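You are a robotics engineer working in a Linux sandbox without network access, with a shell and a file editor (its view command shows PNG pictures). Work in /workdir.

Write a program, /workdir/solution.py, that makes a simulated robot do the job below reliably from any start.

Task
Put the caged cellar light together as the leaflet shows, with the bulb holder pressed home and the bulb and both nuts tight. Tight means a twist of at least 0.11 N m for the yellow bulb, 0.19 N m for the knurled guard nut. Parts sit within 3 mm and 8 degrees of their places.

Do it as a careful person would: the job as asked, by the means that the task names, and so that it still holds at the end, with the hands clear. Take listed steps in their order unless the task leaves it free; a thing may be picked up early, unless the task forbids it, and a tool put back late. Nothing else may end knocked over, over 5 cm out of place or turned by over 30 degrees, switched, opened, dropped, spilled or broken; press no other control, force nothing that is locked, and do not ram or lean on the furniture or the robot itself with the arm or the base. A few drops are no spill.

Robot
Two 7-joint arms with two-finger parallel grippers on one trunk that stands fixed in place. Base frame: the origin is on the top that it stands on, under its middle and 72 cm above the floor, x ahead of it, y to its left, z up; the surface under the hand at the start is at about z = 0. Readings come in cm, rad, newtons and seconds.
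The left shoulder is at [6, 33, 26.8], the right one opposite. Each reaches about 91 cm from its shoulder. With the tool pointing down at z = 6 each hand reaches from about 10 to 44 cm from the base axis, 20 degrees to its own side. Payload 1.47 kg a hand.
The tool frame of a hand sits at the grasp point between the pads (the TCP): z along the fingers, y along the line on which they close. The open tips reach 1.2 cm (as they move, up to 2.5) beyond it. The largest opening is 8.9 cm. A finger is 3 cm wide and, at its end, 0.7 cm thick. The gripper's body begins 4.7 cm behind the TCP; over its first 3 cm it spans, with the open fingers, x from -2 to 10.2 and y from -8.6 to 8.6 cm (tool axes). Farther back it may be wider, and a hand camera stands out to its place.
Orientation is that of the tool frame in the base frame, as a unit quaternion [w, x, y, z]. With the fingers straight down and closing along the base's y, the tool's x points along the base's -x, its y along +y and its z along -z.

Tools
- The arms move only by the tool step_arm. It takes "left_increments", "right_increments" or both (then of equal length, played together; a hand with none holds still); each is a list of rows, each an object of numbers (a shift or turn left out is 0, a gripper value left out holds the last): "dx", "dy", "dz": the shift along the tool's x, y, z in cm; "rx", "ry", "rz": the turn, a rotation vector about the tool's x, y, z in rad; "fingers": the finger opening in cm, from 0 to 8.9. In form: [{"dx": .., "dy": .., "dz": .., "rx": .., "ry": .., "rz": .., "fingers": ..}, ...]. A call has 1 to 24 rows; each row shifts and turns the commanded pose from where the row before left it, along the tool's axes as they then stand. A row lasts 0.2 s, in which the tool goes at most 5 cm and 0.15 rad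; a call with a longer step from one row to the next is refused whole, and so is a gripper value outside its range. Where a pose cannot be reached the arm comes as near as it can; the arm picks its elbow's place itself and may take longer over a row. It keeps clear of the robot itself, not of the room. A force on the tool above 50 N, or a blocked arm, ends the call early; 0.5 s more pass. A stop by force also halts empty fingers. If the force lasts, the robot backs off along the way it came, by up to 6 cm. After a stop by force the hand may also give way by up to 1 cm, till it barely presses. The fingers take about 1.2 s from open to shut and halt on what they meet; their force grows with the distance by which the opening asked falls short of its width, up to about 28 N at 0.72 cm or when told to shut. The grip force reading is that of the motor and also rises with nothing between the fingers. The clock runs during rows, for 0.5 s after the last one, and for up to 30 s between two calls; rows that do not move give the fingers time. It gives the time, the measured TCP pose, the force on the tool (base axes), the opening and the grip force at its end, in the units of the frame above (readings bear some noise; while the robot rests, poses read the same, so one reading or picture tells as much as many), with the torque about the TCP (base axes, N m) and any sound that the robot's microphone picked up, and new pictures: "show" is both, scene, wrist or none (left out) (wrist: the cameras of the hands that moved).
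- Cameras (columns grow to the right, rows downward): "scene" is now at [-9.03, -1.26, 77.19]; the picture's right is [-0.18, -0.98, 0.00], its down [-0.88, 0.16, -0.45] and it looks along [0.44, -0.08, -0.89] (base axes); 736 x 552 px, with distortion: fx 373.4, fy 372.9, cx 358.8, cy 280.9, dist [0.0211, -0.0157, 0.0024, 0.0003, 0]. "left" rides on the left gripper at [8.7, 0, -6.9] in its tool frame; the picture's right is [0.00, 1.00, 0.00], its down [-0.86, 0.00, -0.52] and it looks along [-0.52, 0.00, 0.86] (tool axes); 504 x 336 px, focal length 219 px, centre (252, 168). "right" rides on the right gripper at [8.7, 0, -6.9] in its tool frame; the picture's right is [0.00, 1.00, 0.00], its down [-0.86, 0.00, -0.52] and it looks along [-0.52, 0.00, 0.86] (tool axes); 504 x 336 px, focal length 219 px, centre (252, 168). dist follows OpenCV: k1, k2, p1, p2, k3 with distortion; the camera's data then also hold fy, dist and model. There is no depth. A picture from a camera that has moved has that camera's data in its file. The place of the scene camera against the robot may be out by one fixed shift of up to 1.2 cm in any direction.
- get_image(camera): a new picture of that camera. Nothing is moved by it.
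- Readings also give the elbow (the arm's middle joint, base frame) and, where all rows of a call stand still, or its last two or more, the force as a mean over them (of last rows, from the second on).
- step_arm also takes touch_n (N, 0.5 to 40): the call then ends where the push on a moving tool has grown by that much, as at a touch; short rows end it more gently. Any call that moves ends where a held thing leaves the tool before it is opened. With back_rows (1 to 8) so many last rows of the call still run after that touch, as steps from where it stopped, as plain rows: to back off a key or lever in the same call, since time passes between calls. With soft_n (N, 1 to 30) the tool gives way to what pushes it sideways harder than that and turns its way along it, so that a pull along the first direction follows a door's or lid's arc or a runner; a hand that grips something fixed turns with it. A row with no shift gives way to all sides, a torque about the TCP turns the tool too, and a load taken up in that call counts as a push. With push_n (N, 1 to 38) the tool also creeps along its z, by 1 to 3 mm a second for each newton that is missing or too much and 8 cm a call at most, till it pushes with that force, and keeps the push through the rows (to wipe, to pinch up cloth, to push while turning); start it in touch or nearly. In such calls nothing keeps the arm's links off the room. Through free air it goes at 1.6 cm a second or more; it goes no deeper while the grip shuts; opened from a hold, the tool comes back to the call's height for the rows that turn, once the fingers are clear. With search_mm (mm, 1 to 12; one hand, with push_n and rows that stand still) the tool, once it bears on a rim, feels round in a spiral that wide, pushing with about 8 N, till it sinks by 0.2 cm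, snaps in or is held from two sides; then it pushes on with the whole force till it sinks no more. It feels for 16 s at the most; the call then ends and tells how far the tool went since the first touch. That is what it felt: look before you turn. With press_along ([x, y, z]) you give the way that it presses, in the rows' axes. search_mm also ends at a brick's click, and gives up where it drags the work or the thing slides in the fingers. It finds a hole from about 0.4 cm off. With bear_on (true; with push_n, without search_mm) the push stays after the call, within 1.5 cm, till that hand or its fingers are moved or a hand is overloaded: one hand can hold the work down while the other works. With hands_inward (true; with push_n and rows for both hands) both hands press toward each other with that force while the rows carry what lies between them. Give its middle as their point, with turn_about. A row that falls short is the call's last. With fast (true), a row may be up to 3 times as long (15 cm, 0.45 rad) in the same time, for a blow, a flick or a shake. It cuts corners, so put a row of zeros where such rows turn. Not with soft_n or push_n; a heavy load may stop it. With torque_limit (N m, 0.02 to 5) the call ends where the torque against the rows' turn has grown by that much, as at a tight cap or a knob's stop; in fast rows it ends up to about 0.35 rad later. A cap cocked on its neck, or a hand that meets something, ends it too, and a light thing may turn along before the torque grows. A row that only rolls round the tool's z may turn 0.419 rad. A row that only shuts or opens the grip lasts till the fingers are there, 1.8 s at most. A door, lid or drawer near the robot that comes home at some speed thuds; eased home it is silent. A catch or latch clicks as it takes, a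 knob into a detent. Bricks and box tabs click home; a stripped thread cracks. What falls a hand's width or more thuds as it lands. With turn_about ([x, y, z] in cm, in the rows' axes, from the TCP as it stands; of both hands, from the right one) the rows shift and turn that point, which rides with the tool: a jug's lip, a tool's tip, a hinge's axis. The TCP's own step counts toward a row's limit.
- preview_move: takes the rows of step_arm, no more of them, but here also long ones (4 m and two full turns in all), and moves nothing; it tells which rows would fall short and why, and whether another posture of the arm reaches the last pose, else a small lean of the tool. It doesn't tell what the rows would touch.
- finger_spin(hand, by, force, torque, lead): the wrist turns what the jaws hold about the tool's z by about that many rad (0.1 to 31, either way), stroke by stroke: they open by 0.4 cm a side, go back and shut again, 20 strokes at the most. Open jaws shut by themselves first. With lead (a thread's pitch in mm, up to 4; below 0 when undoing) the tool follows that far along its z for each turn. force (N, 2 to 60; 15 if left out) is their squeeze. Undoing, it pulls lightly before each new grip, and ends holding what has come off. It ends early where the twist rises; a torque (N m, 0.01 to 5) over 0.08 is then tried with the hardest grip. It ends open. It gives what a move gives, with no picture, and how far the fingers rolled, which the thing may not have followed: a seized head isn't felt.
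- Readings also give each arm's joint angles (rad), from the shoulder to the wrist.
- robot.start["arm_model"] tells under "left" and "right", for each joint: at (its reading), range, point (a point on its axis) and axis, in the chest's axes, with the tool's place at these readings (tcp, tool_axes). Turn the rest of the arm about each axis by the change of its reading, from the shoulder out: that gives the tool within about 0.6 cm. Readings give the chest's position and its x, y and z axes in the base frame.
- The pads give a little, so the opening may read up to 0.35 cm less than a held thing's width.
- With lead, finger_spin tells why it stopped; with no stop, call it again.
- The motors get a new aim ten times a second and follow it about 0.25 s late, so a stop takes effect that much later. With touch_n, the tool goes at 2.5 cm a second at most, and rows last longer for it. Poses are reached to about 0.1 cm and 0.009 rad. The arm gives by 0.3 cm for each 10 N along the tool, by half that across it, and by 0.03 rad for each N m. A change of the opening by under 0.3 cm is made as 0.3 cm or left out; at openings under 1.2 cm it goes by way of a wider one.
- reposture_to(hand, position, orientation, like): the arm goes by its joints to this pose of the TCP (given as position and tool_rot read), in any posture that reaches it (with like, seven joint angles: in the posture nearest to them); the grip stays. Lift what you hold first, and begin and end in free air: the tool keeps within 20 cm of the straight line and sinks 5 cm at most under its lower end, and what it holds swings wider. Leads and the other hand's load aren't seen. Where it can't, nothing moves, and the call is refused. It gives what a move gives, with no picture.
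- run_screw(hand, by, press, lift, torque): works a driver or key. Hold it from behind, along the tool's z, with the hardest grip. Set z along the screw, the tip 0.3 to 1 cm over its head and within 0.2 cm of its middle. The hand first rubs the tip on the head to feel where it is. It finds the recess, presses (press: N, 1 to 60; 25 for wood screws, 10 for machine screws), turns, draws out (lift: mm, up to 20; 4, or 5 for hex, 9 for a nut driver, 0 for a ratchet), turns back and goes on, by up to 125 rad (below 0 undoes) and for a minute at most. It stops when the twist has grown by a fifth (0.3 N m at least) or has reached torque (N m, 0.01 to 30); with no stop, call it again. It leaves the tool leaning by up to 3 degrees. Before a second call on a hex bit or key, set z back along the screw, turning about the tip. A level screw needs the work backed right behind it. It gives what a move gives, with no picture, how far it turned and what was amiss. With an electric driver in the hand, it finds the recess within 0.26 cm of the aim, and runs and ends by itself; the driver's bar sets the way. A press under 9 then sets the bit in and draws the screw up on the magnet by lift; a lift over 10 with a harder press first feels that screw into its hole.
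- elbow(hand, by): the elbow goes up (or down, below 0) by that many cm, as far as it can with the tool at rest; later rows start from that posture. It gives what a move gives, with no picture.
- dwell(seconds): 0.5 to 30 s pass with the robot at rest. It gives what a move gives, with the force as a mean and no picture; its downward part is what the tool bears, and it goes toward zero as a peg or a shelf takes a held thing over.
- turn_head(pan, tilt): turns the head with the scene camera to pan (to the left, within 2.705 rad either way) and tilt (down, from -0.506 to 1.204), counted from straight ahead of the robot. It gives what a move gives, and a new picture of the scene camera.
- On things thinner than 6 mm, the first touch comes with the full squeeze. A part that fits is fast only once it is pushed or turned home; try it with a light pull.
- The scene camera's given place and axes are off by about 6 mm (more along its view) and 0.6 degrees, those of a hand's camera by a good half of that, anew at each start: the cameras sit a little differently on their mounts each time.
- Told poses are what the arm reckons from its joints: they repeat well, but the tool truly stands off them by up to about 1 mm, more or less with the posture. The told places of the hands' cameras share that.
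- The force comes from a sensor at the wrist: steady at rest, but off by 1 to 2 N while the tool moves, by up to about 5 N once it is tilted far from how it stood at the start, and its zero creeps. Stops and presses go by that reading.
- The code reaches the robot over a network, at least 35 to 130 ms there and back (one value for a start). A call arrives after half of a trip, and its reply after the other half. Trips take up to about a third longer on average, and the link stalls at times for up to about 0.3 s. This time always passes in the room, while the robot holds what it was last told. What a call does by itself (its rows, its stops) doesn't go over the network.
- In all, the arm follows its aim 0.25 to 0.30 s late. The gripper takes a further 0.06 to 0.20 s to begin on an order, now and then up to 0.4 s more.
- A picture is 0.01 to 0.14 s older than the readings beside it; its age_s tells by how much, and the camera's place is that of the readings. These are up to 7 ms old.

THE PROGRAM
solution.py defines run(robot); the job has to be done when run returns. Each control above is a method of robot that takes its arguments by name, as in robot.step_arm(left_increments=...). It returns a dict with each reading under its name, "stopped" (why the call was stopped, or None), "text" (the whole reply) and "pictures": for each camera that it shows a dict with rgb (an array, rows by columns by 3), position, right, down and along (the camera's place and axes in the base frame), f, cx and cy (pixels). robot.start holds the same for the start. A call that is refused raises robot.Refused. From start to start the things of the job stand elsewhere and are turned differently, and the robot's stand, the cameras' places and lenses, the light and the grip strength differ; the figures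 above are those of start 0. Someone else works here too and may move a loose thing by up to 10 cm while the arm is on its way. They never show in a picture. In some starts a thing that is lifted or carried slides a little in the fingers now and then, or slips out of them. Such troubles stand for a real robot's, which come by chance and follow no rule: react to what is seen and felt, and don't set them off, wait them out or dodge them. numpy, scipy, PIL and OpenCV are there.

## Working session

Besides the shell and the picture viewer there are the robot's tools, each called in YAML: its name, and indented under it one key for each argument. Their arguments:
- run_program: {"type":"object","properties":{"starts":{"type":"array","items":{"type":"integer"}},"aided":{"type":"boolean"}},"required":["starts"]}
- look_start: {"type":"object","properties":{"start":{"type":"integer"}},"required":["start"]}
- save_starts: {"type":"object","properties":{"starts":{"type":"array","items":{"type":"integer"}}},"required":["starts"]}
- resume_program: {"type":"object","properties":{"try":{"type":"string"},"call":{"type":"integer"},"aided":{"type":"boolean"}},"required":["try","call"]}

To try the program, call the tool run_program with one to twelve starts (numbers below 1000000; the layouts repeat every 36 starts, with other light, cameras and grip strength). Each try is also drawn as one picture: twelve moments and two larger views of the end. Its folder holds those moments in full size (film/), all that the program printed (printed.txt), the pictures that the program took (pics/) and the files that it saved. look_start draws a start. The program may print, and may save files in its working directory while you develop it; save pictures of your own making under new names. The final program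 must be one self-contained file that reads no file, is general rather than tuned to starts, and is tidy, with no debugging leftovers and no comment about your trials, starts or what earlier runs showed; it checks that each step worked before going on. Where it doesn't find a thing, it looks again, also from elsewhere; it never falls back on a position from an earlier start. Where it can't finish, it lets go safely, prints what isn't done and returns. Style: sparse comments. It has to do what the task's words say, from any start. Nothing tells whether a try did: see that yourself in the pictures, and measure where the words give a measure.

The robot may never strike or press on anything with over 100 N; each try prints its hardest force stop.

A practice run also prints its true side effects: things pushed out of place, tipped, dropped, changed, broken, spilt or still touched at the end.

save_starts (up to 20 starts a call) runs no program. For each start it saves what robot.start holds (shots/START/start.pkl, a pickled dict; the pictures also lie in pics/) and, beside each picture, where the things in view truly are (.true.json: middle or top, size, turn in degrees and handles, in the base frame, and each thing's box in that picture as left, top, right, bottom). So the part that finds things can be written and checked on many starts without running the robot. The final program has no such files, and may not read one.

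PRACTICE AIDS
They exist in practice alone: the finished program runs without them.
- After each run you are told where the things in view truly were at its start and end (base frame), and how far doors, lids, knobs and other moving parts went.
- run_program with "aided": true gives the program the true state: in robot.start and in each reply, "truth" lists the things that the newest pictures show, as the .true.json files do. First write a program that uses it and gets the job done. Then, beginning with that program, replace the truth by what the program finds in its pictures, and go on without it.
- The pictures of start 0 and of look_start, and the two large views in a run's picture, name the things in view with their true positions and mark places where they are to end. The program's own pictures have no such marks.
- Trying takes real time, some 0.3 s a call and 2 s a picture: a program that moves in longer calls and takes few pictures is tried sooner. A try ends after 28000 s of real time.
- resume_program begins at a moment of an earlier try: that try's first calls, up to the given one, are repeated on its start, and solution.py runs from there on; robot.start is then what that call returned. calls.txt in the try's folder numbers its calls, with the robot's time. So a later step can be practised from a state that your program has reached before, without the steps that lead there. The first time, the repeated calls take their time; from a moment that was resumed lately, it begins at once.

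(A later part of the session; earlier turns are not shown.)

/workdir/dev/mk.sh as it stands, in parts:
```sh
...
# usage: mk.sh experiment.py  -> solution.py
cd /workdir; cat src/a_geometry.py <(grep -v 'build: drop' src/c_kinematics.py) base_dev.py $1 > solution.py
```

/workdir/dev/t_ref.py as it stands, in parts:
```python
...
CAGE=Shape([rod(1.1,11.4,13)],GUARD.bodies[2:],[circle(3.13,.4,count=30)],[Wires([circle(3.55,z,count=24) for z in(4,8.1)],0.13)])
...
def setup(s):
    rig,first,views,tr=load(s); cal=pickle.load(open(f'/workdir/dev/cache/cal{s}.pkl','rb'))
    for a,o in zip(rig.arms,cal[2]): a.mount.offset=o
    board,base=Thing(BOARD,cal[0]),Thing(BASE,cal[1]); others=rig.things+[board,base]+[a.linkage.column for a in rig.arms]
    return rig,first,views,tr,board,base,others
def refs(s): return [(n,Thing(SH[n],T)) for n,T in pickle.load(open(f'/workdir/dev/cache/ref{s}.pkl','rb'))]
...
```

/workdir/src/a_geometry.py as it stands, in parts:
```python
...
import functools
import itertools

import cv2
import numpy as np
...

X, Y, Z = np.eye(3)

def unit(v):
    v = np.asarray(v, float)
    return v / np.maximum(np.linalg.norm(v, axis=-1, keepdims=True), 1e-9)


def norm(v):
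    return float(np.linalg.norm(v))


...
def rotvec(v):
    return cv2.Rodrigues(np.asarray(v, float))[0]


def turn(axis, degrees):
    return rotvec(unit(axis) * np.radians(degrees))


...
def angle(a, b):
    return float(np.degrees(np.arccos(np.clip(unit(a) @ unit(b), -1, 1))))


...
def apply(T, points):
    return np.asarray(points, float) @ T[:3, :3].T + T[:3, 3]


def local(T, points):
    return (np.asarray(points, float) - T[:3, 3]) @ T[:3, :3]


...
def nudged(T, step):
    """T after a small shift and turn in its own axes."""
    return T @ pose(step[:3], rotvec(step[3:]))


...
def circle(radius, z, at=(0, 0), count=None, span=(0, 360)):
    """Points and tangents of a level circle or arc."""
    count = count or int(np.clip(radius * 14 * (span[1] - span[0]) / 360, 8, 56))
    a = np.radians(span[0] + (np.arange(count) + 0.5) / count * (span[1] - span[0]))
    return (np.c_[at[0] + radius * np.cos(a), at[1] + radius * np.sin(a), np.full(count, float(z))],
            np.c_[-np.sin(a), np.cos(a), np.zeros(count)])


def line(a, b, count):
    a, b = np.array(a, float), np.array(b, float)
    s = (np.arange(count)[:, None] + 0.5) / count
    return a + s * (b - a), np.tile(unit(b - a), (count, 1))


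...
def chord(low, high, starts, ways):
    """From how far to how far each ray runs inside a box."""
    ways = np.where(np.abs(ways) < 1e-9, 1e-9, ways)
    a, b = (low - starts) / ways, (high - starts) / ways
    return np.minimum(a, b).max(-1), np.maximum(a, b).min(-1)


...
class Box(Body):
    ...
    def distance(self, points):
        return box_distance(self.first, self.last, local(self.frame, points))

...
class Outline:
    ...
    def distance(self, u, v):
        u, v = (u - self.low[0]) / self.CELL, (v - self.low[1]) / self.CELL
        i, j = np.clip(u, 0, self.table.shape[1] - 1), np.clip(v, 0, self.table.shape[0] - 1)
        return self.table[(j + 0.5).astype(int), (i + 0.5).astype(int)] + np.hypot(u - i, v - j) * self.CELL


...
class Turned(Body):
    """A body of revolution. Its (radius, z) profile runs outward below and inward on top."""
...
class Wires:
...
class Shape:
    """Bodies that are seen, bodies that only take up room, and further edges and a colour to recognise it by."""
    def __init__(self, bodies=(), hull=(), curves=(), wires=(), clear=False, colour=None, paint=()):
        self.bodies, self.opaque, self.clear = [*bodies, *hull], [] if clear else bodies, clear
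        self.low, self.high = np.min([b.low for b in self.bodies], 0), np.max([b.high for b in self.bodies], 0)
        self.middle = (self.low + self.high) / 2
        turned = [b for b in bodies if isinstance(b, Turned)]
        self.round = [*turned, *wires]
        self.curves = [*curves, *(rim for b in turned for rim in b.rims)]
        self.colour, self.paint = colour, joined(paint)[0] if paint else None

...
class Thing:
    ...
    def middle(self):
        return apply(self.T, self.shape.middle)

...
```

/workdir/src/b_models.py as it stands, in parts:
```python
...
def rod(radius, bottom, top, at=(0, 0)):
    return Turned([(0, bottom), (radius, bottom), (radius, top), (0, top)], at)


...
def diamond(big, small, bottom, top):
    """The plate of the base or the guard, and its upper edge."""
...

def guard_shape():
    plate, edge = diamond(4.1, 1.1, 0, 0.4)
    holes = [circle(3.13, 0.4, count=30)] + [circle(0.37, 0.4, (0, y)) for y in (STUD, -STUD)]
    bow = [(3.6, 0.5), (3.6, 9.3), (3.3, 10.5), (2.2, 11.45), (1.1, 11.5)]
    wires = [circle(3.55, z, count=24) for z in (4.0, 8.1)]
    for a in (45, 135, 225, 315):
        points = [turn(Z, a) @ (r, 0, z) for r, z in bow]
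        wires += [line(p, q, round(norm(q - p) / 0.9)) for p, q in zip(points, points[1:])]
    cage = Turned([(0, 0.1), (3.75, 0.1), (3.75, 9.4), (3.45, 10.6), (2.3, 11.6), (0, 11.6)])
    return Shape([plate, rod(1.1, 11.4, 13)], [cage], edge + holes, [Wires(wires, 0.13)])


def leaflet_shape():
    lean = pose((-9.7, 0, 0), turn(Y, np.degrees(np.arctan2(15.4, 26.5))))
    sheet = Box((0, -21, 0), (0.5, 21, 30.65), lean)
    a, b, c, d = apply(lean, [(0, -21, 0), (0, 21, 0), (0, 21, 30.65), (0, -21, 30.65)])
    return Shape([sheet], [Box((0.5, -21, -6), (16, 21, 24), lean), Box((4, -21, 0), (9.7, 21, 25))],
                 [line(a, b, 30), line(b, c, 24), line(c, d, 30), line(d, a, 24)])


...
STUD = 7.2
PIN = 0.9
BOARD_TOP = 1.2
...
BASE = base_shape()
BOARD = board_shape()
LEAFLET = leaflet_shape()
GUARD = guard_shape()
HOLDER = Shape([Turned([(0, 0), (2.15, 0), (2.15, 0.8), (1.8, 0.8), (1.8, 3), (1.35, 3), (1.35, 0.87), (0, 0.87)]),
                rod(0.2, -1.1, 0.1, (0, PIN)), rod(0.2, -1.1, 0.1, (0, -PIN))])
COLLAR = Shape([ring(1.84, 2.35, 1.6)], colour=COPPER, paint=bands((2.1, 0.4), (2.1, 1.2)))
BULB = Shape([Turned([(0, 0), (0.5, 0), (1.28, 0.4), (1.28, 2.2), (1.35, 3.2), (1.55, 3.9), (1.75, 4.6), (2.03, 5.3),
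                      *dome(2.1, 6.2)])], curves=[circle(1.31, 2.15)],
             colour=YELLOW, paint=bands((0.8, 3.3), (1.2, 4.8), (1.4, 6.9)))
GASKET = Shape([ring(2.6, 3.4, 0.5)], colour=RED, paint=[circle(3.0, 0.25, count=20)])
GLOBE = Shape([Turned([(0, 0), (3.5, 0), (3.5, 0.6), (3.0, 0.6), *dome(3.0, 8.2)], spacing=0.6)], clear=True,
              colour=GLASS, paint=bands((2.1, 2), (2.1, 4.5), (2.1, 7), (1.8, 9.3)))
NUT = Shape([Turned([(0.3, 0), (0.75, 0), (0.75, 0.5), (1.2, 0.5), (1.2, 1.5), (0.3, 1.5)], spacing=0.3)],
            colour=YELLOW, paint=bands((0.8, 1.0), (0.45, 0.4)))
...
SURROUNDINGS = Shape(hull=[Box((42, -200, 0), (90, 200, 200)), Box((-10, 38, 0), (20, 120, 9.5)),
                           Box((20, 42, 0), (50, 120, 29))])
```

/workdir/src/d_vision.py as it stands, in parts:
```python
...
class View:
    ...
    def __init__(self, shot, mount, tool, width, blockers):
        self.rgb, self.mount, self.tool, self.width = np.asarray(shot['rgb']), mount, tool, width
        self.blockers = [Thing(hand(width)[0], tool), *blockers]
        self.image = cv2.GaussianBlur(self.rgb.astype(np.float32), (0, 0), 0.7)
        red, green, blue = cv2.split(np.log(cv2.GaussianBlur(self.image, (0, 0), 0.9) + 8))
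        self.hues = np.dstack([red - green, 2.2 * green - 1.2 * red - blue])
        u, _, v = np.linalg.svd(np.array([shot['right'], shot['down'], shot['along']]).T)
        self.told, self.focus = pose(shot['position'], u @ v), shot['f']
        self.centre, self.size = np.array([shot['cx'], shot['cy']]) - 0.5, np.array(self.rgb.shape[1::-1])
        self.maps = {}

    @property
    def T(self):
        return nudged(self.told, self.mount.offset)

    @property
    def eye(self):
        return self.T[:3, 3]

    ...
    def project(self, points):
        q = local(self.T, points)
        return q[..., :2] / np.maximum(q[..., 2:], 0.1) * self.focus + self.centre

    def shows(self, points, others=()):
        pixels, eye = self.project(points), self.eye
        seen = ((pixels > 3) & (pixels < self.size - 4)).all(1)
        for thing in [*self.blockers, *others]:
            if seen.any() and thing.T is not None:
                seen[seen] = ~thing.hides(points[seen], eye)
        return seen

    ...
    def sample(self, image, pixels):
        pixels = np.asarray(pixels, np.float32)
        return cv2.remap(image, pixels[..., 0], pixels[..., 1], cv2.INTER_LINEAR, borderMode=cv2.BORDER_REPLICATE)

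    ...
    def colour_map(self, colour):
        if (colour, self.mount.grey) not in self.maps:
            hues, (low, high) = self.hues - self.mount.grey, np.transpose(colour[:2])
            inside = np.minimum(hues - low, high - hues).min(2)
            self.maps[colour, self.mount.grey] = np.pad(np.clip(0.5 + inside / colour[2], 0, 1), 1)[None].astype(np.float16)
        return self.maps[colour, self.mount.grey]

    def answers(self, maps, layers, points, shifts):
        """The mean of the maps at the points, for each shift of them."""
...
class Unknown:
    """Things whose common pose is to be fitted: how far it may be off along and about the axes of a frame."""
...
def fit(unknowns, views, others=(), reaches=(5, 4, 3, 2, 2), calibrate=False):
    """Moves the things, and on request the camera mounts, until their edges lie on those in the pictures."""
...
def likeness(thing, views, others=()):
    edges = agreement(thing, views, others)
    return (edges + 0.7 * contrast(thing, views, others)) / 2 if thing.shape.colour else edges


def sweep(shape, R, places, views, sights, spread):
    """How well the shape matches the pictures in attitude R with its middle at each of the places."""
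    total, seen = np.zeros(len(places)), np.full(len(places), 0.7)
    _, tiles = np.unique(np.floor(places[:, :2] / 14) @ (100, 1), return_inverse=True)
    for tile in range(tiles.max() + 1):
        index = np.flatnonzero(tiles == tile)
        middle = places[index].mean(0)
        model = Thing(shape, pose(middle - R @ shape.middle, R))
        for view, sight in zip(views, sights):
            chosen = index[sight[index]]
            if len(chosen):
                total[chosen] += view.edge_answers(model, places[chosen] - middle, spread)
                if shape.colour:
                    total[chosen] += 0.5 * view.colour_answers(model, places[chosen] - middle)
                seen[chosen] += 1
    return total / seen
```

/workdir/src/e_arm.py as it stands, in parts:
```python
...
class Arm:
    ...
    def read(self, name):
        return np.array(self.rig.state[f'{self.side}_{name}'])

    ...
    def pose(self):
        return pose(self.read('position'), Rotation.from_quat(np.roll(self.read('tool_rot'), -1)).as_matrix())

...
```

```bash
cd /workdir; python - <<'EOF'
p='src/d_vision.py'; t=open(p).read()
t=t.replace('''def sweep(shape, R, places, views, sights, spread):''','''def sweep(shape, R, places, views, sights, grid):''')
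t=t.replace('''            if len(chosen):
                total[chosen] += view.edge''','''            if len(chosen):
                spread = int(np.clip(round(0.85 * grid * view.focus / norm(view.eye - middle)), 2, 6))
                total[chosen] += view.edge''')
open(p,'w').write(t)

p='src/b_models.py'; t=open(p).read()
old=t[t.index('def guard_shape():'):t.index('def leaflet_shape')]
new='''def guard_shapes():
    """The guard, and as much of it as looks alike from all sides."""
    plate, edge = diamond(4.1, 1.1, 0, 0.4)
    knob, mouth = rod(1.1, 11.4, 13), circle(3.13, 0.4, count=30)
    hoops, bars = [circle(3.55, z, count=24) for z in (4.0, 8.1)], []
    for a in (45, 135, 225, 315):
        bow = [turn(Z, a) @ (r, 0, z) for r, z in ((3.6, 0.5), (3.6, 9.3), (3.3, 10.5), (2.2, 11.45), (1.1, 11.5))]
        bars += [line(p, q, round(norm(q - p) / 0.9)) for p, q in zip(bow, bow[1:])]
    cage = Turned([(0, 0.1), (3.75, 0.1), (3.75, 9.4), (3.45, 10.6), (2.3, 11.6), (0, 11.6)])
    holes = [circle(0.37, 0.4, (0, y)) for y in (STUD, -STUD)]
    return (Shape([plate, knob], [cage], [*edge, mouth, *holes], [Wires(hoops + bars, 0.13)]),
            Shape([knob], [cage], [mouth], [Wires(hoops, 0.13)]))


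def holder_shapes():
    """The bulb holder with and without its pins."""
    body = Turned([(0, 0), (2.15, 0), (2.15, 0.8), (1.8, 0.8), (1.8, 3), (1.35, 3), (1.35, 0.87), (0, 0.87)])
    return Shape([body, *(rod(0.2, -1.1, 0.1, (0, y)) for y in (PIN, -PIN))]), Shape([body])


'''
t=t.replace(old,new)
old=t[t.index('GUARD = guard_shape()'):t.index('COLLAR = Shape')]
t=t.replace(old,'GUARD, CAGE = guard_shapes()\nHOLDER, HOLDER_BODY = holder_shapes()\n')
open(p,'w').write(t)
EOF
cat > src/f_search.py <<'EOF'
from e_arm import *  # build: drop


def lattice(centre, reach, grid):
    axes = [c + grid * np.arange(-int(r / grid), int(r / grid) + 1) for c, r in zip(centre, np.broadcast_to(reach, 2))]
    return np.stack(np.meshgrid(*axes, indexing='ij'), -1)


def level(xy, z):
    return np.concatenate([xy, np.broadcast_to(z, xy.shape[:-1])[..., None]], -1)


@functools.cache
def board_heights():
    xy = lattice((0, 0), (11, 31), 0.2)
    heights = np.zeros(xy.shape[:2])
    for z in (BOARD_TOP, 1.87, 2.0, 3.2, 4.22, 5.5):
        heights[np.minimum(BOARD.distance(level(xy, z - 0.1)), BASE.distance(level(xy, z - 0.1))) < 0] = z
    return heights


def ground(board, points):
    """The height of the table, the board or what is fixed on it under the points."""
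    heights = board_heights()
    i, j = np.moveaxis((local(board.T, points)[..., :2] + (11.1, 31.1)) / 0.2, -1, 0).astype(int)
    return heights[np.clip(i, 0, heights.shape[0] - 1), np.clip(j, 0, heights.shape[1] - 1)]


def peaks(scores, places, count, apart):
    """For each of the best places, its two best pairs of attitude and place."""
    best = scores.max(0)
    for _ in range(count):
        gaps = np.linalg.norm(places[:, :2] - places[best.argmax(), :2], axis=1)
        if np.isinf(best.max()):
            return
        near = np.flatnonzero(gaps < 1.1)
        yield [(a, near[scores[a, near].argmax()]) for a in np.argsort(-scores[:, near].max(1))[:2]]
        best[gaps < apart] = -np.inf


def standing_guesses(shape, yaws, xy, grid, views, others, count):
    """Likely poses of something large that stands on the table."""
    places = level(xy.reshape(-1, 2), shape.middle[2])
    sights, turns = [np.ones(len(places), bool)] * len(views), [turn(Z, yaw) for yaw in yaws]
    scores = np.array([sweep(shape, R, places, views, sights, grid) for R in turns])
    return [pose(places[j] - turns[a] @ shape.middle, turns[a]) for (a, j), _ in peaks(scores, places, count, 3)]


def resting_guesses(shape, tilts, xy, grid, board, views, others, count):
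    """Likely poses, in pairs, of a round part that lies about."""
    places = level(xy.reshape(-1, 2), 0.0)
    places[:, 2] = ground(board, places) + min(shape.middle[2], shape.high[0])
    sights = np.array([view.shows(places, others) for view in views])
    keep = sights.any(0) & (np.min([t.distance(places + 0.3 * Z, 1) for t in others], 0) > 0)
    if shape.colour:
        spot = np.concatenate([circle(r * shape.high[0], 0, count=8)[0] for r in (0.4, 0.8)])
        votes = sum(sight * view.answers(view.colour_map(shape.colour), 0, spot, places)
                    for view, sight in zip(views, sights)) / (sights.sum(0) + 0.7)
        size = 2 * int(0.25 * (shape.high[2] - shape.low[2]) / grid) + 3
        votes = cv2.dilate((votes * keep).reshape(xy.shape[:2]), np.ones((size, size))).ravel()
        keep &= votes >= np.sort(votes)[-min(len(votes), 900)]
    places, sights = places[keep], sights[:, keep]
    if not len(places):
        return []
    skin, turns, middles = shape.skin - shape.middle, [], []
    for tilt in tilts:
        steps = int(np.pi * np.sin(np.radians(tilt)) * np.linalg.norm(skin, axis=1).max() / grid) + 1
        for R in (turn(Z, 360 * k / steps) @ turn(Y, tilt) for k in range(steps)):
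            low = skin @ R.T
            low = low[np.argsort(low[:, 2])[:60]]
            turns.append(R)
            middles.append(level(places[:, :2], (ground(board, places[:, None] + low) - low[:, 2]).max(1)))
    scores = np.array([sweep(shape, R, middle, views, sights, grid) for R, middle in zip(turns, middles)])
    return [[pose(middles[a][j] - turns[a] @ shape.middle, turns[a]) for a, j in pair]
            for pair in peaks(scores, places, count, 2.5)]


def overlaps(thing, others):
    points = apply(thing.T, thing.shape.skin)
    return min(t.distance(points, 0).min() for t in others if t is not thing) < -1.3


def search(part, centre, reach, board, views, others):
    """The likeliest pose of the part within reach of the centre, and how like the part it looks."""
    others = [t for t in others if t is not part and t.T is not None]
    grid = 0.25 + 0.075 * np.linalg.norm(part.core.skin - part.core.middle, axis=1).max()
    found = [(None, 0.0)]
    for pair in resting_guesses(part.core, part.tilts, lattice(centre[:2], reach, grid), grid, board, views, others, 4):
        for T in pair:
            thing = Thing(part.core, T)
            fit([Unknown([thing], (1, 1, 0.5, 0.3, 0.3, 0.3))], views, others)
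            if not overlaps(thing, others):
                found.append((thing.T, likeness(thing, views, others)))
    return max(found, key=lambda pair: pair[1])
EOF
cd dev; cat > t_find.py <<'EOF'
from t_ref import *
from f_search import *
import b_models
class P(Thing):
    def __init__(s,name,shape,core,tilts): super().__init__(shape); s.name,s.core,s.tilts=name,core,tilts
def parts(): return [P('globe gasket',GASKET,GASKET,(0,15)),P('porcelain bulb holder',HOLDER,HOLDER_BODY,(0,25)),P('copper collar',COLLAR,COLLAR,(0,15,30,90)),P('yellow bulb',BULB,BULB,(70,82,96)),
  P('wire guard',GUARD,b_models.CAGE,(0,8,15)),P('glass globe',GLOBE,GLOBE,(0,11,93)),P('knurled guard nut',NUT,NUT,(0,27,55,90,180)),P('knurled guard nut',NUT,NUT,(0,27,55,90,180))]
def grey(rig,views,board,others):
    g=lattice((0,0),(18,32),1.0).reshape(-1,2); g=apply(board.T,level(g[abs(g[:,0])>11],0.05))
    for a in rig.arms:
        c=np.concatenate([v.sample(v.hues,v.project(g[v.shows(g,others)])[None])[0] for v in views if v.mount is a.mount]); a.mount.grey=tuple(np.median(c,0).tolist())
if __name__=='__main__':
  for s in map(int,sys.argv[1:]):
    rig,first,views,tr,board,base,others=setup(s); R=refs(s); grey(rig,views,board,others); txt=[]; ps=parts(); t0=time.time(); tm=[]
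    others=others+[Thing(SURROUNDINGS,board.T)]
    for p in ps:
        t1=time.time(); p.T,sc=search(p,board.T[:3,3],(26,37),board,views,others+ps); tm.append(time.time()-t1)
        e,a=min((norm(apply(t.T,p.core.middle)-apply(p.T,p.core.middle)),angle(t.axis,p.axis)) for n,t in R if n==p.name) if p.T is not None else (99,0)
        txt.append('%s %.2f'%(p.name[-4:],sc)+(' BAD e%.1f a%d'%(e,a) if e>.4 or a>12 else ''))
    print(s,' | '.join(txt),np.round(tm).astype(int),flush=True)
EOF
export OMP_NUM_THREADS=1 OPENBLAS_NUM_THREADS=1
time (python t_find.py $(seq 0 5) > /tmp/r1.txt 2>&1 & python t_find.py $(seq 6 11) > /tmp/r2.txt 2>&1; wait); cat /tmp/r1.txt /tmp/r2.txt
```

```text
0 sket 0.65 | lder 0.53 | llar 0.59 | bulb 0.52 | uard 0.44 | lobe 0.40 BAD e0.6 a5 |  nut 0.55 |  nut 0.43 BAD e0.1 a102 [ 7  6  6  7  7 10  5  5]
1 sket 0.64 | lder 0.58 | llar 0.59 | bulb 0.58 | uard 0.41 | lobe 0.47 |  nut 0.59 |  nut 0.55 [3 6 5 8 7 8 5 4]
2 sket 0.62 | lder 0.64 | llar 0.64 | bulb 0.58 | uard 0.43 | lobe 0.47 |  nut 0.65 |  nut 0.61 [4 6 6 7 7 7 5 4]
3 sket 0.64 | lder 0.63 | llar 0.63 | bulb 0.56 | uard 0.44 | lobe 0.40 |  nut 0.61 |  nut 0.54 [3 7 4 8 7 7 5 6]
4 sket 0.60 | lder 0.54 | llar 0.56 | bulb 0.49 | uard 0.37 | lobe 0.42 |  nut 0.60 |  nut 0.45 [4 7 6 8 7 6 5 5]
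5 sket 0.59 | lder 0.53 | llar 0.54 | bulb 0.51 | uard 0.35 | lobe 0.36 |  nut 0.57 |  nut 0.45 [ 3  6  5 10  7  7  5  5]
6 sket 0.63 | lder 0.58 | llar 0.56 | bulb 0.48 | uard 0.40 | lobe 0.48 |  nut 0.62 |  nut 0.52 [3 6 5 9 6 9 4 4]
7 sket 0.59 | lder 0.55 | llar 0.56 | bulb 0.53 | uard 0.37 | lobe 0.49 |  nut 0.57 |  nut 0.39 BAD e0.3 a40 [3 6 5 9 7 7 4 5]
8 sket 0.49 | lder 0.56 | llar 0.56 | bulb 0.52 | uard 0.39 | lobe 0.32 |  nut 0.60 |  nut 0.52 [ 3  6  4 11  7  7  5  6]
9 sket 0.60 | lder 0.61 | llar 0.61 | bulb 0.54 | uard 0.44 | lobe 0.38 BAD e0.5 a4 |  nut 0.58 |  nut 0.50 BAD e0.4 a78 [3 6 6 7 7 7 4 4]
10 sket 0.64 | lder 0.53 | llar 0.60 | bulb 0.58 | uard 0.37 | lobe 0.48 |  nut 0.58 |  nut 0.49 [3 6 6 8 7 8 5 5]
11 sket 0.58 | lder 0.54 | llar 0.61 | bulb 0.61 | uard 0.37 | lobe 0.38 |  nut 0.52 |  nut 0.32 [7 6 6 7 7 9 4 4]
real	4m53.004s
user	9m11.177s
sys	0m7.830s
```

```bash
cd /workdir/dev; export OMP_NUM_THREADS=1 OPENBLAS_NUM_THREADS=1; python -m cProfile -s cumtime t_find.py 3 | head -45 | cut -c1-150
```

```text
3 sket 0.64 | lder 0.63 | llar 0.63 | bulb 0.56 | uard 0.44 | lobe 0.40 |  nut 0.61 |  nut 0.54 [ 3  7  5 10  8 10  7  6]
         13208685 function calls (13193934 primitive calls) in 57.793 seconds

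   Ordered by: cumulative time

   ncalls  tottime  percall  cumtime  percall filename:lineno(function)
    386/1    0.004    0.000   57.794   57.794 {built-in method builtins.exec}
        1    0.000    0.000   57.794   57.794 t_find.py:1(<module>)
        8    0.002    0.000   56.716    7.089 f_search.py:83(search)
        8    0.549    0.069   45.250    5.656 f_search.py:49(resting_guesses)
      232    0.790    0.003   37.609    0.162 d_vision.py:221(sweep)
    13692    0.683    0.000   26.052    0.002 d_vision.py:124(edge_answers)
    47112    1.960    0.000   14.977    0.000 a_geometry.py:306(hides)
     3512    0.583    0.000   11.572    0.003 d_vision.py:45(shows)
     9714    0.114    0.000    9.179    0.001 d_vision.py:133(colour_answers)
    33168    1.673    0.000    9.098    0.000 d_vision.py:115(answers)
       64    0.296    0.005    9.001    0.141 d_vision.py:154(fit)
   131279    0.097    0.000    8.970    0.000 d_vision.py:28(T)
   131599    1.010    0.000    8.899    0.000 a_geometry.py:88(nudged)
     3064    0.065    0.000    8.507    0.003 d_vision.py:56(outline)
   141800    0.253    0.000    6.670    0.000 a_geometry.py:33(rotvec)
   517933    6.461    0.000    6.461    0.000 {method 'reduce' of 'numpy.ufunc' objects}
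    16756    0.121    0.000    6.409    0.000 a_geometry.py:293(edges)
   141800    6.337    0.000    6.337    0.000 {Rodrigues}
    16756    0.086    0.000    5.952    0.000 a_geometry.py:262(edges)
    90951    2.152    0.000    5.776    0.000 a_geometry.py:119(chord)
    36486    0.047    0.000    5.643    0.000 a_geometry.py:263(<genexpr>)
    13692    2.817    0.000    5.282    0.000 d_vision.py:88(edge_map)
    16756    1.273    0.000    5.162    0.000 a_geometry.py:217(limbs)
    14912    1.215    0.000    4.037    0.000 a_geometry.py:134(hides)
     9714    0.310    0.000    3.958    0.000 a_geometry.py:265(halo)
    57366    0.056    0.000    3.946    0.000 d_vision.py:32(eye)
    16756    0.240    0.000    3.668    0.000 d_vision.py:53(normals)
    39055    0.560    0.000    3.604    0.000 d_vision.py:41(project)
   188460    1.306    0.000    3.021    0.000 _linalg.py:2623(norm)
    28927    0.386    0.000    2.917    0.000 a_geometry.py:154(hides)
    99504    1.326    0.000    2.752    0.000 d_vision.py:120(<genexpr>)
   113745    0.822    0.000    2.667    0.000 a_geometry.py:16(unit)
    31148    0.825    0.000    2.650    0.000 numeric.py:1556(cross)
   226644    2.402    0.000    2.495    0.000 a_geometry.py:80(local)
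       63    0.000    0.000    2.394    0.038 d_vision.py:216(likeness)
   137365    0.380    0.000    2.379    0.000 fromnumeric.py:2241(clip)
     9714    0.054    0.000    2.335    0.000 a_geometry.py:50(swing)
   171257    0.268    0.000    2.322    0.000 fromnumeric.py:51(_wrapfunc)
    59690    1.623    0.000    2.232    0.000 _index_tricks_impl.py:344(__getitem__)
```

```bash
cd /workdir; python - <<'EOF'
p='src/a_geometry.py'; t=open(p).read()
t=t.replace('''    return cv2.Rodrigues(np.asarray(v, float))[0]''','''    x, y, z = map(float, v)
    a = max(math.hypot(x, y, z), 1e-12)
    K = np.array([[0, -z, y], [z, 0, -x], [-y, x, 0]]) / a
    return LEVEL + math.sin(a) * K + (1 - math.cos(a)) * K @ K''')
t=t.replace("import itertools\n","import itertools\nimport math\n").replace("X, Y, Z = np.eye(3)","X, Y, Z = LEVEL = np.eye(3)")
t=t.replace('''    return v / np.maximum(np.linalg.norm(v, axis=-1, keepdims=True), 1e-9)''','''    return v / np.sqrt(np.einsum('...i,...i', v, v) + 1e-18)[..., None]''')
t=t.replace('''    return np.minimum(a, b).max(-1), np.maximum(a, b).min(-1)''','''    return functools.reduce(np.maximum, np.minimum(a, b).T), functools.reduce(np.minimum, np.maximum(a, b).T)''')
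t=t.replace('''        self.curves = [*curves, *(rim for b in turned for rim in b.rims)]
''','''        self.curves = [*curves, *(rim for b in turned for rim in b.rims)]
''')
open(p,'w').write(t)
p='src/d_vision.py'; t=open(p).read()
t=t.replace('''        return nudged(self.told, self.mount.offset)
''','''        if self.offset is not self.mount.offset:
            self.offset, self.corrected = self.mount.offset, nudged(self.told, self.mount.offset)
        return self.corrected
''').replace("        self.maps = {}\n","        self.maps, self.offset, self.corrected = {}, None, None\n")
open(p,'w').write(t)
p='src/f_search.py'; t=open(p).read()
t=t.replace("keep &= votes >= np.sort(votes)[-min(len(votes), 900)]","keep &= votes >= max(np.sort(votes)[-min(len(votes), 900)], 0.45 * votes.max())")
open(p,'w').write(t)
EOF
cd dev; export OMP_NUM_THREADS=1 OPENBLAS_NUM_THREADS=1; python -m cProfile -s tottime t_find.py 3 | head -25 | cut -c1-150
```

```text
3 sket 0.64 | lder 0.63 | llar 0.63 | bulb 0.56 | uard 0.44 | lobe 0.40 |  nut 0.61 |  nut 0.54 [2 8 3 8 8 8 6 5]
         11155973 function calls (11141225 primitive calls) in 49.286 seconds

   Ordered by: internal time

   ncalls  tottime  percall  cumtime  percall filename:lineno(function)
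   221002    2.728    0.000    2.812    0.000 a_geometry.py:84(local)
    89669    2.521    0.000    3.679    0.000 a_geometry.py:123(chord)
   218040    2.501    0.000    2.501    0.000 {method 'reduce' of 'numpy.ufunc' objects}
    13044    2.391    0.000    5.101    0.000 d_vision.py:90(edge_map)
    46548    2.204    0.000   13.577    0.000 a_geometry.py:310(hides)
    57120    1.683    0.000    2.283    0.000 _index_tricks_impl.py:344(__getitem__)
    31240    1.663    0.000    6.903    0.000 d_vision.py:117(answers)
   130287    1.593    0.000    1.763    0.000 _methods.py:98(_clip)
    14223    1.426    0.000    4.289    0.000 a_geometry.py:138(hides)
    16116    1.381    0.000    5.361    0.000 a_geometry.py:221(limbs)
    93720    1.340    0.000    2.793    0.000 d_vision.py:122(<genexpr>)
   266597    1.267    0.000    1.267    0.000 {method 'astype' of 'numpy.ndarray' objects}
   109981    1.209    0.000    2.073    0.000 a_geometry.py:17(unit)
   179338    1.136    0.000    1.136    0.000 {built-in method _functools.reduce}
    13432    0.950    0.000    1.394    0.000 a_geometry.py:180(distance)
    29863    0.873    0.000    2.717    0.000 numeric.py:1556(cross)
      232    0.854    0.004   30.286    0.131 d_vision.py:223(sweep)
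    31242    0.849    0.000    0.849    0.000 {method 'take' of 'numpy.ndarray' objects}
    13044    0.739    0.000   21.933    0.002 d_vision.py:126(edge_answers)
```

```bash
cd /workdir/dev; export OMP_NUM_THREADS=1 OPENBLAS_NUM_THREADS=1; cat > /tmp/t.py <<'EOF'
import sys; sys.path.insert(0,'/workdir/dev')
from t_find import *
import f_search
s=3
rig,first,views,tr,board,base,others=setup(s); grey(rig,views,board,others); ps=parts(); others=others+[Thing(SURROUNDINGS,board.T)]
old=f_search.sweep; log=[]
def sw(shape,R,places,*a):
    log.append((len(places),len(np.unique(np.floor(places[:, :2] / 14) @ (100, 1))))); return old(shape,R,places,*a)
f_search.sweep=sw
for p in ps:
    log.clear(); p.T,sc=search(p,board.T[:3,3],(26,37),board,views,others+ps); print(p.name,len(log),log[0])
EOF
python /tmp/t.py
```

```text
globe gasket 7 (321, 2)
porcelain bulb holder 9 (18688, 35)
copper collar 33 (233, 3)
yellow bulb 70 (879, 8)
wire guard 14 (5721, 35)
glass globe 35 (885, 17)
knurled guard nut 32 (886, 9)
knurled guard nut 32 (782, 9)
```

```bash
cd /workdir; python - <<'EOF'
p='src/f_search.py'; t=open(p).read()
old=t[t.index("    if shape.colour:\n        spot"):t.index("    places, sights = places[keep]")]
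new='''    if shape.colour:
        radius, maps = shape.high[0], [view.colour_map(shape.colour) for view in views]
        spot, around = np.r_[circle(0.5 * radius, 0)[0], circle(0.85 * radius, 0)[0]], circle(1.5 * radius + 0.8, 0)[0]
        votes = sum(sight * (view.answers(m, 0, spot, places) - view.answers(m, 0, around, places))
                    for view, sight, m in zip(views, sights, maps)) * keep / (sights.sum(0) + 0.7)
        near = 0.3 * (shape.high[2] - shape.low[2]) + 0.9
        blobs = [j for (_, j), in peaks(votes[None], places, count, near + 1) if votes[j] >= 0.4 * votes.max()]
        keep &= np.linalg.norm(places[:, None, :2] - places[blobs, :2], axis=2).min(1) < near
'''
t=t.replace(old,new)
open(p,'w').write(t)
EOF
cd dev; export OMP_NUM_THREADS=1 OPENBLAS_NUM_THREADS=1
time (python t_find.py $(seq 0 17) > /tmp/r1.txt 2>&1 & python t_find.py $(seq 18 35) > /tmp/r2.txt 2>&1; wait); cat /tmp/r1.txt /tmp/r2.txt
```

```text
Still running in the background as job /tmp/bash_jobs.1000/1181a5ec6b6d (pid 3537).
```

```bash
cat /tmp/r1.txt /tmp/r2.txt | cut -c1-170
```

```text
0 sket 0.65 | lder 0.53 | llar 0.59 | bulb 0.52 | uard 0.44 | lobe 0.40 BAD e0.6 a5 |  nut 0.55 |  nut 0.43 BAD e0.1 a102 [ 4 13  4  5  8  6  8  7]
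1 sket 0.64 | lder 0.58 | llar 0.59 | bulb 0.58 | uard 0.41 | lobe 0.47 |  nut 0.59 |  nut 0.55 [ 2  8  3  7 11  9  7  5]
2 sket 0.62 | lder 0.64 | llar 0.64 | bulb 0.58 | uard 0.43 | lobe 0.47 |  nut 0.65 |  nut 0.61 [ 3  9  3  8 12  8  6  7]
3 sket 0.64 | lder 0.63 | llar 0.63 | bulb 0.56 | uard 0.44 | lobe 0.40 |  nut 0.61 |  nut 0.54 [ 4  9  2  6 13  7  7  5]
4 sket 0.60 | lder 0.54 | llar 0.56 | bulb 0.48 | uard 0.37 | lobe 0.42 |  nut 0.60 |  nut 0.45 [ 3 10  5 10 11  6  8  9]
5 sket 0.59 | lder 0.53 | llar 0.54 | bulb 0.51 | uard 0.35 | lobe 0.36 |  nut 0.57 |  nut 0.45 [ 3 12  5 10 10 12  8  7]
6 sket 0.63 | lder 0.58 | llar 0.55 | bulb 0.48 | uard 0.40 | lobe 0.48 |  nut 0.62 |  nut 0.52 [ 2 11  5 12 12  8  6  6]
7 sket 0.59 | lder 0.55 | llar 0.56 | bulb 0.53 | uard 0.37 | lobe 0.49 |  nut 0.57 |  nut 0.45 [ 4 13  5 10 14  5  3  4]
8 sket 0.49 | lder 0.56 | llar 0.56 | bulb 0.52 | uard 0.39 | lobe 0.32 |  nut 0.60 |  nut 0.52 [2 6 2 8 7 7 5 5]
9 sket 0.60 | lder 0.61 | llar 0.61 | bulb 0.54 | uard 0.44 | lobe 0.38 BAD e0.5 a4 |  nut 0.58 |  nut 0.50 BAD e0.4 a78 [3 7 2 6 7 4 4 3]
10 sket 0.64 | lder 0.53 | llar 0.60 | bulb 0.58 | uard 0.37 | lobe 0.48 |  nut 0.58 |  nut 0.49 [2 7 4 9 9 5 4 4]
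11 sket 0.58 | lder 0.54 | llar 0.61 | bulb 0.61 | uard 0.37 | lobe 0.38 |  nut 0.52 |  nut 0.32 [2 9 2 5 8 6 4 3]
12 sket 0.65 | lder 0.53 | llar 0.63 | bulb 0.52 | uard 0.23 BAD e2.9 a5 | lobe 0.41 |  nut 0.47 |  nut 0.28 BAD e0.3 a34 [2 8 3 7 7 8 4 4]
13 sket 0.61 | lder 0.49 | llar 0.59 | bulb 0.54 | uard 0.35 | lobe 0.43 |  nut 0.53 |  nut 0.46 [2 7 3 5 9 5 3 4]
14 sket 0.65 | lder 0.64 | llar 0.61 | bulb 0.58 | uard 0.42 | lobe 0.49 |  nut 0.62 |  nut 0.53 [2 7 2 4 6 7 5 6]
15 sket 0.60 | lder 0.54 | llar 0.55 | bulb 0.56 | uard 0.36 | lobe 0.36 BAD e0.5 a6 |  nut 0.63 |  nut 0.57 [2 7 2 5 6 5 3 3]
16 sket 0.59 | lder 0.52 | llar 0.59 | bulb 0.52 | uard 0.38 BAD e0.4 a3 | lobe 0.48 |  nut 0.53 |  nut 0.52 [1 6 3 4 6 3 4 4]
17 sket 0.63 | lder 0.58 | llar 0.61 | bulb 0.60 | uard 0.36 | lobe 0.37 BAD e0.4 a2 |  nut 0.59 |  nut 0.54 [2 6 2 4 5 4 3 3]
18 sket 0.61 | lder 0.58 | llar 0.61 | bulb 0.53 | uard 0.39 | lobe 0.38 BAD e0.5 a0 |  nut 0.60 |  nut 0.58 [ 4 10  4  9 13  8  5  4]
19 sket 0.62 | lder 0.63 | llar 0.64 | bulb 0.66 | uard 0.43 | lobe 0.48 |  nut 0.62 |  nut 0.44 BAD e0.4 a132 [2 8 4 5 9 8 4 4]
20 sket 0.61 | lder 0.56 | llar 0.59 | bulb 0.56 | uard 0.42 | lobe 0.47 |  nut 0.57 |  nut 0.56 [ 3 12  5  9 12  9  7  7]
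21 sket 0.62 | lder 0.62 | llar 0.55 | bulb 0.50 | uard 0.44 | lobe 0.45 |  nut 0.61 |  nut 0.53 [ 3 12  4 10 10  8  5  4]
22 sket 0.65 | lder 0.64 | llar 0.59 | bulb 0.60 | uard 0.43 | lobe 0.40 BAD e0.6 a0 |  nut 0.65 |  nut 0.37 BAD e0.3 a41 [ 2 13  4  9  9  5  4  6]
23 sket 0.62 | lder 0.57 | llar 0.58 | bulb 0.54 | uard 0.42 | lobe 0.35 BAD e1.0 a5 |  nut 0.58 |  nut 0.52 [ 2 11  4  9 14  7  7  7]
24 sket 0.53 | lder 0.60 | llar 0.64 | bulb 0.57 | uard 0.42 | lobe 0.35 |  nut 0.63 |  nut 0.58 [ 2  9  4 12 13 10  6  7]
25 sket 0.61 | lder 0.51 | llar 0.59 | bulb 0.52 | uard 0.36 | lobe 0.42 BAD e0.6 a0 |  nut 0.52 |  nut 0.29 BAD e11.2 a89 [ 3 14  8 10 13  7  4  4]
26 sket 0.63 | lder 0.56 | llar 0.58 | bulb 0.47 | uard 0.33 BAD e0.5 a2 | lobe 0.38 |  nut 0.55 |  nut 0.51 [1 7 2 7 6 5 5 5]
27 sket 0.63 | lder 0.63 | llar 0.63 | bulb 0.53 | uard 0.39 | lobe 0.43 |  nut 0.61 |  nut 0.60 [3 8 3 6 8 6 4 6]
28 sket 0.63 | lder 0.62 | llar 0.59 | bulb 0.59 | uard 0.40 | lobe 0.45 |  nut 0.58 |  nut 0.56 [2 8 2 8 8 4 4 4]
29 sket 0.61 | lder 0.59 | llar 0.58 | bulb 0.63 | uard 0.40 | lobe 0.40 BAD e0.6 a0 |  nut 0.57 |  nut 0.55 [2 7 3 4 9 5 3 3]
30 sket 0.63 | lder 0.65 | llar 0.58 | bulb 0.59 | uard 0.43 | lobe 0.46 |  nut 0.60 |  nut 0.52 [2 9 2 6 8 6 4 4]
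31 sket 0.64 | lder 0.63 | llar 0.61 | bulb 0.58 | uard 0.40 BAD e0.4 a1 | lobe 0.42 BAD e0.4 a2 |  nut 0.58 |  nut 0.52 [2 7 2 6 8 6 5 5]
32 sket 0.62 | lder 0.59 | llar 0.60 | bulb 0.48 | uard 0.36 | lobe 0.46 |  nut 0.59 |  nut 0.49 [3 8 2 5 9 4 4 5]
33 sket 0.62 | lder 0.43 | llar 0.52 | bulb 0.49 | uard 0.35 | lobe 0.43 |  nut 0.58 BAD e0.5 a21 |  nut 0.52 [2 8 4 4 5 4 3 3]
34 sket 0.61 | lder 0.61 | llar 0.58 | bulb 0.60 | uard 0.37 | lobe 0.49 |  nut 0.56 |  nut 0.34 BAD e0.5 a39 [3 6 2 3 6 3 4 4]
35 sket 0.63 | lder 0.60 | llar 0.50 | bulb 0.48 | uard 0.36 | lobe 0.42 |  nut 0.59 |  nut 0.45 [1 6 2 3 6 4 4 3]
```

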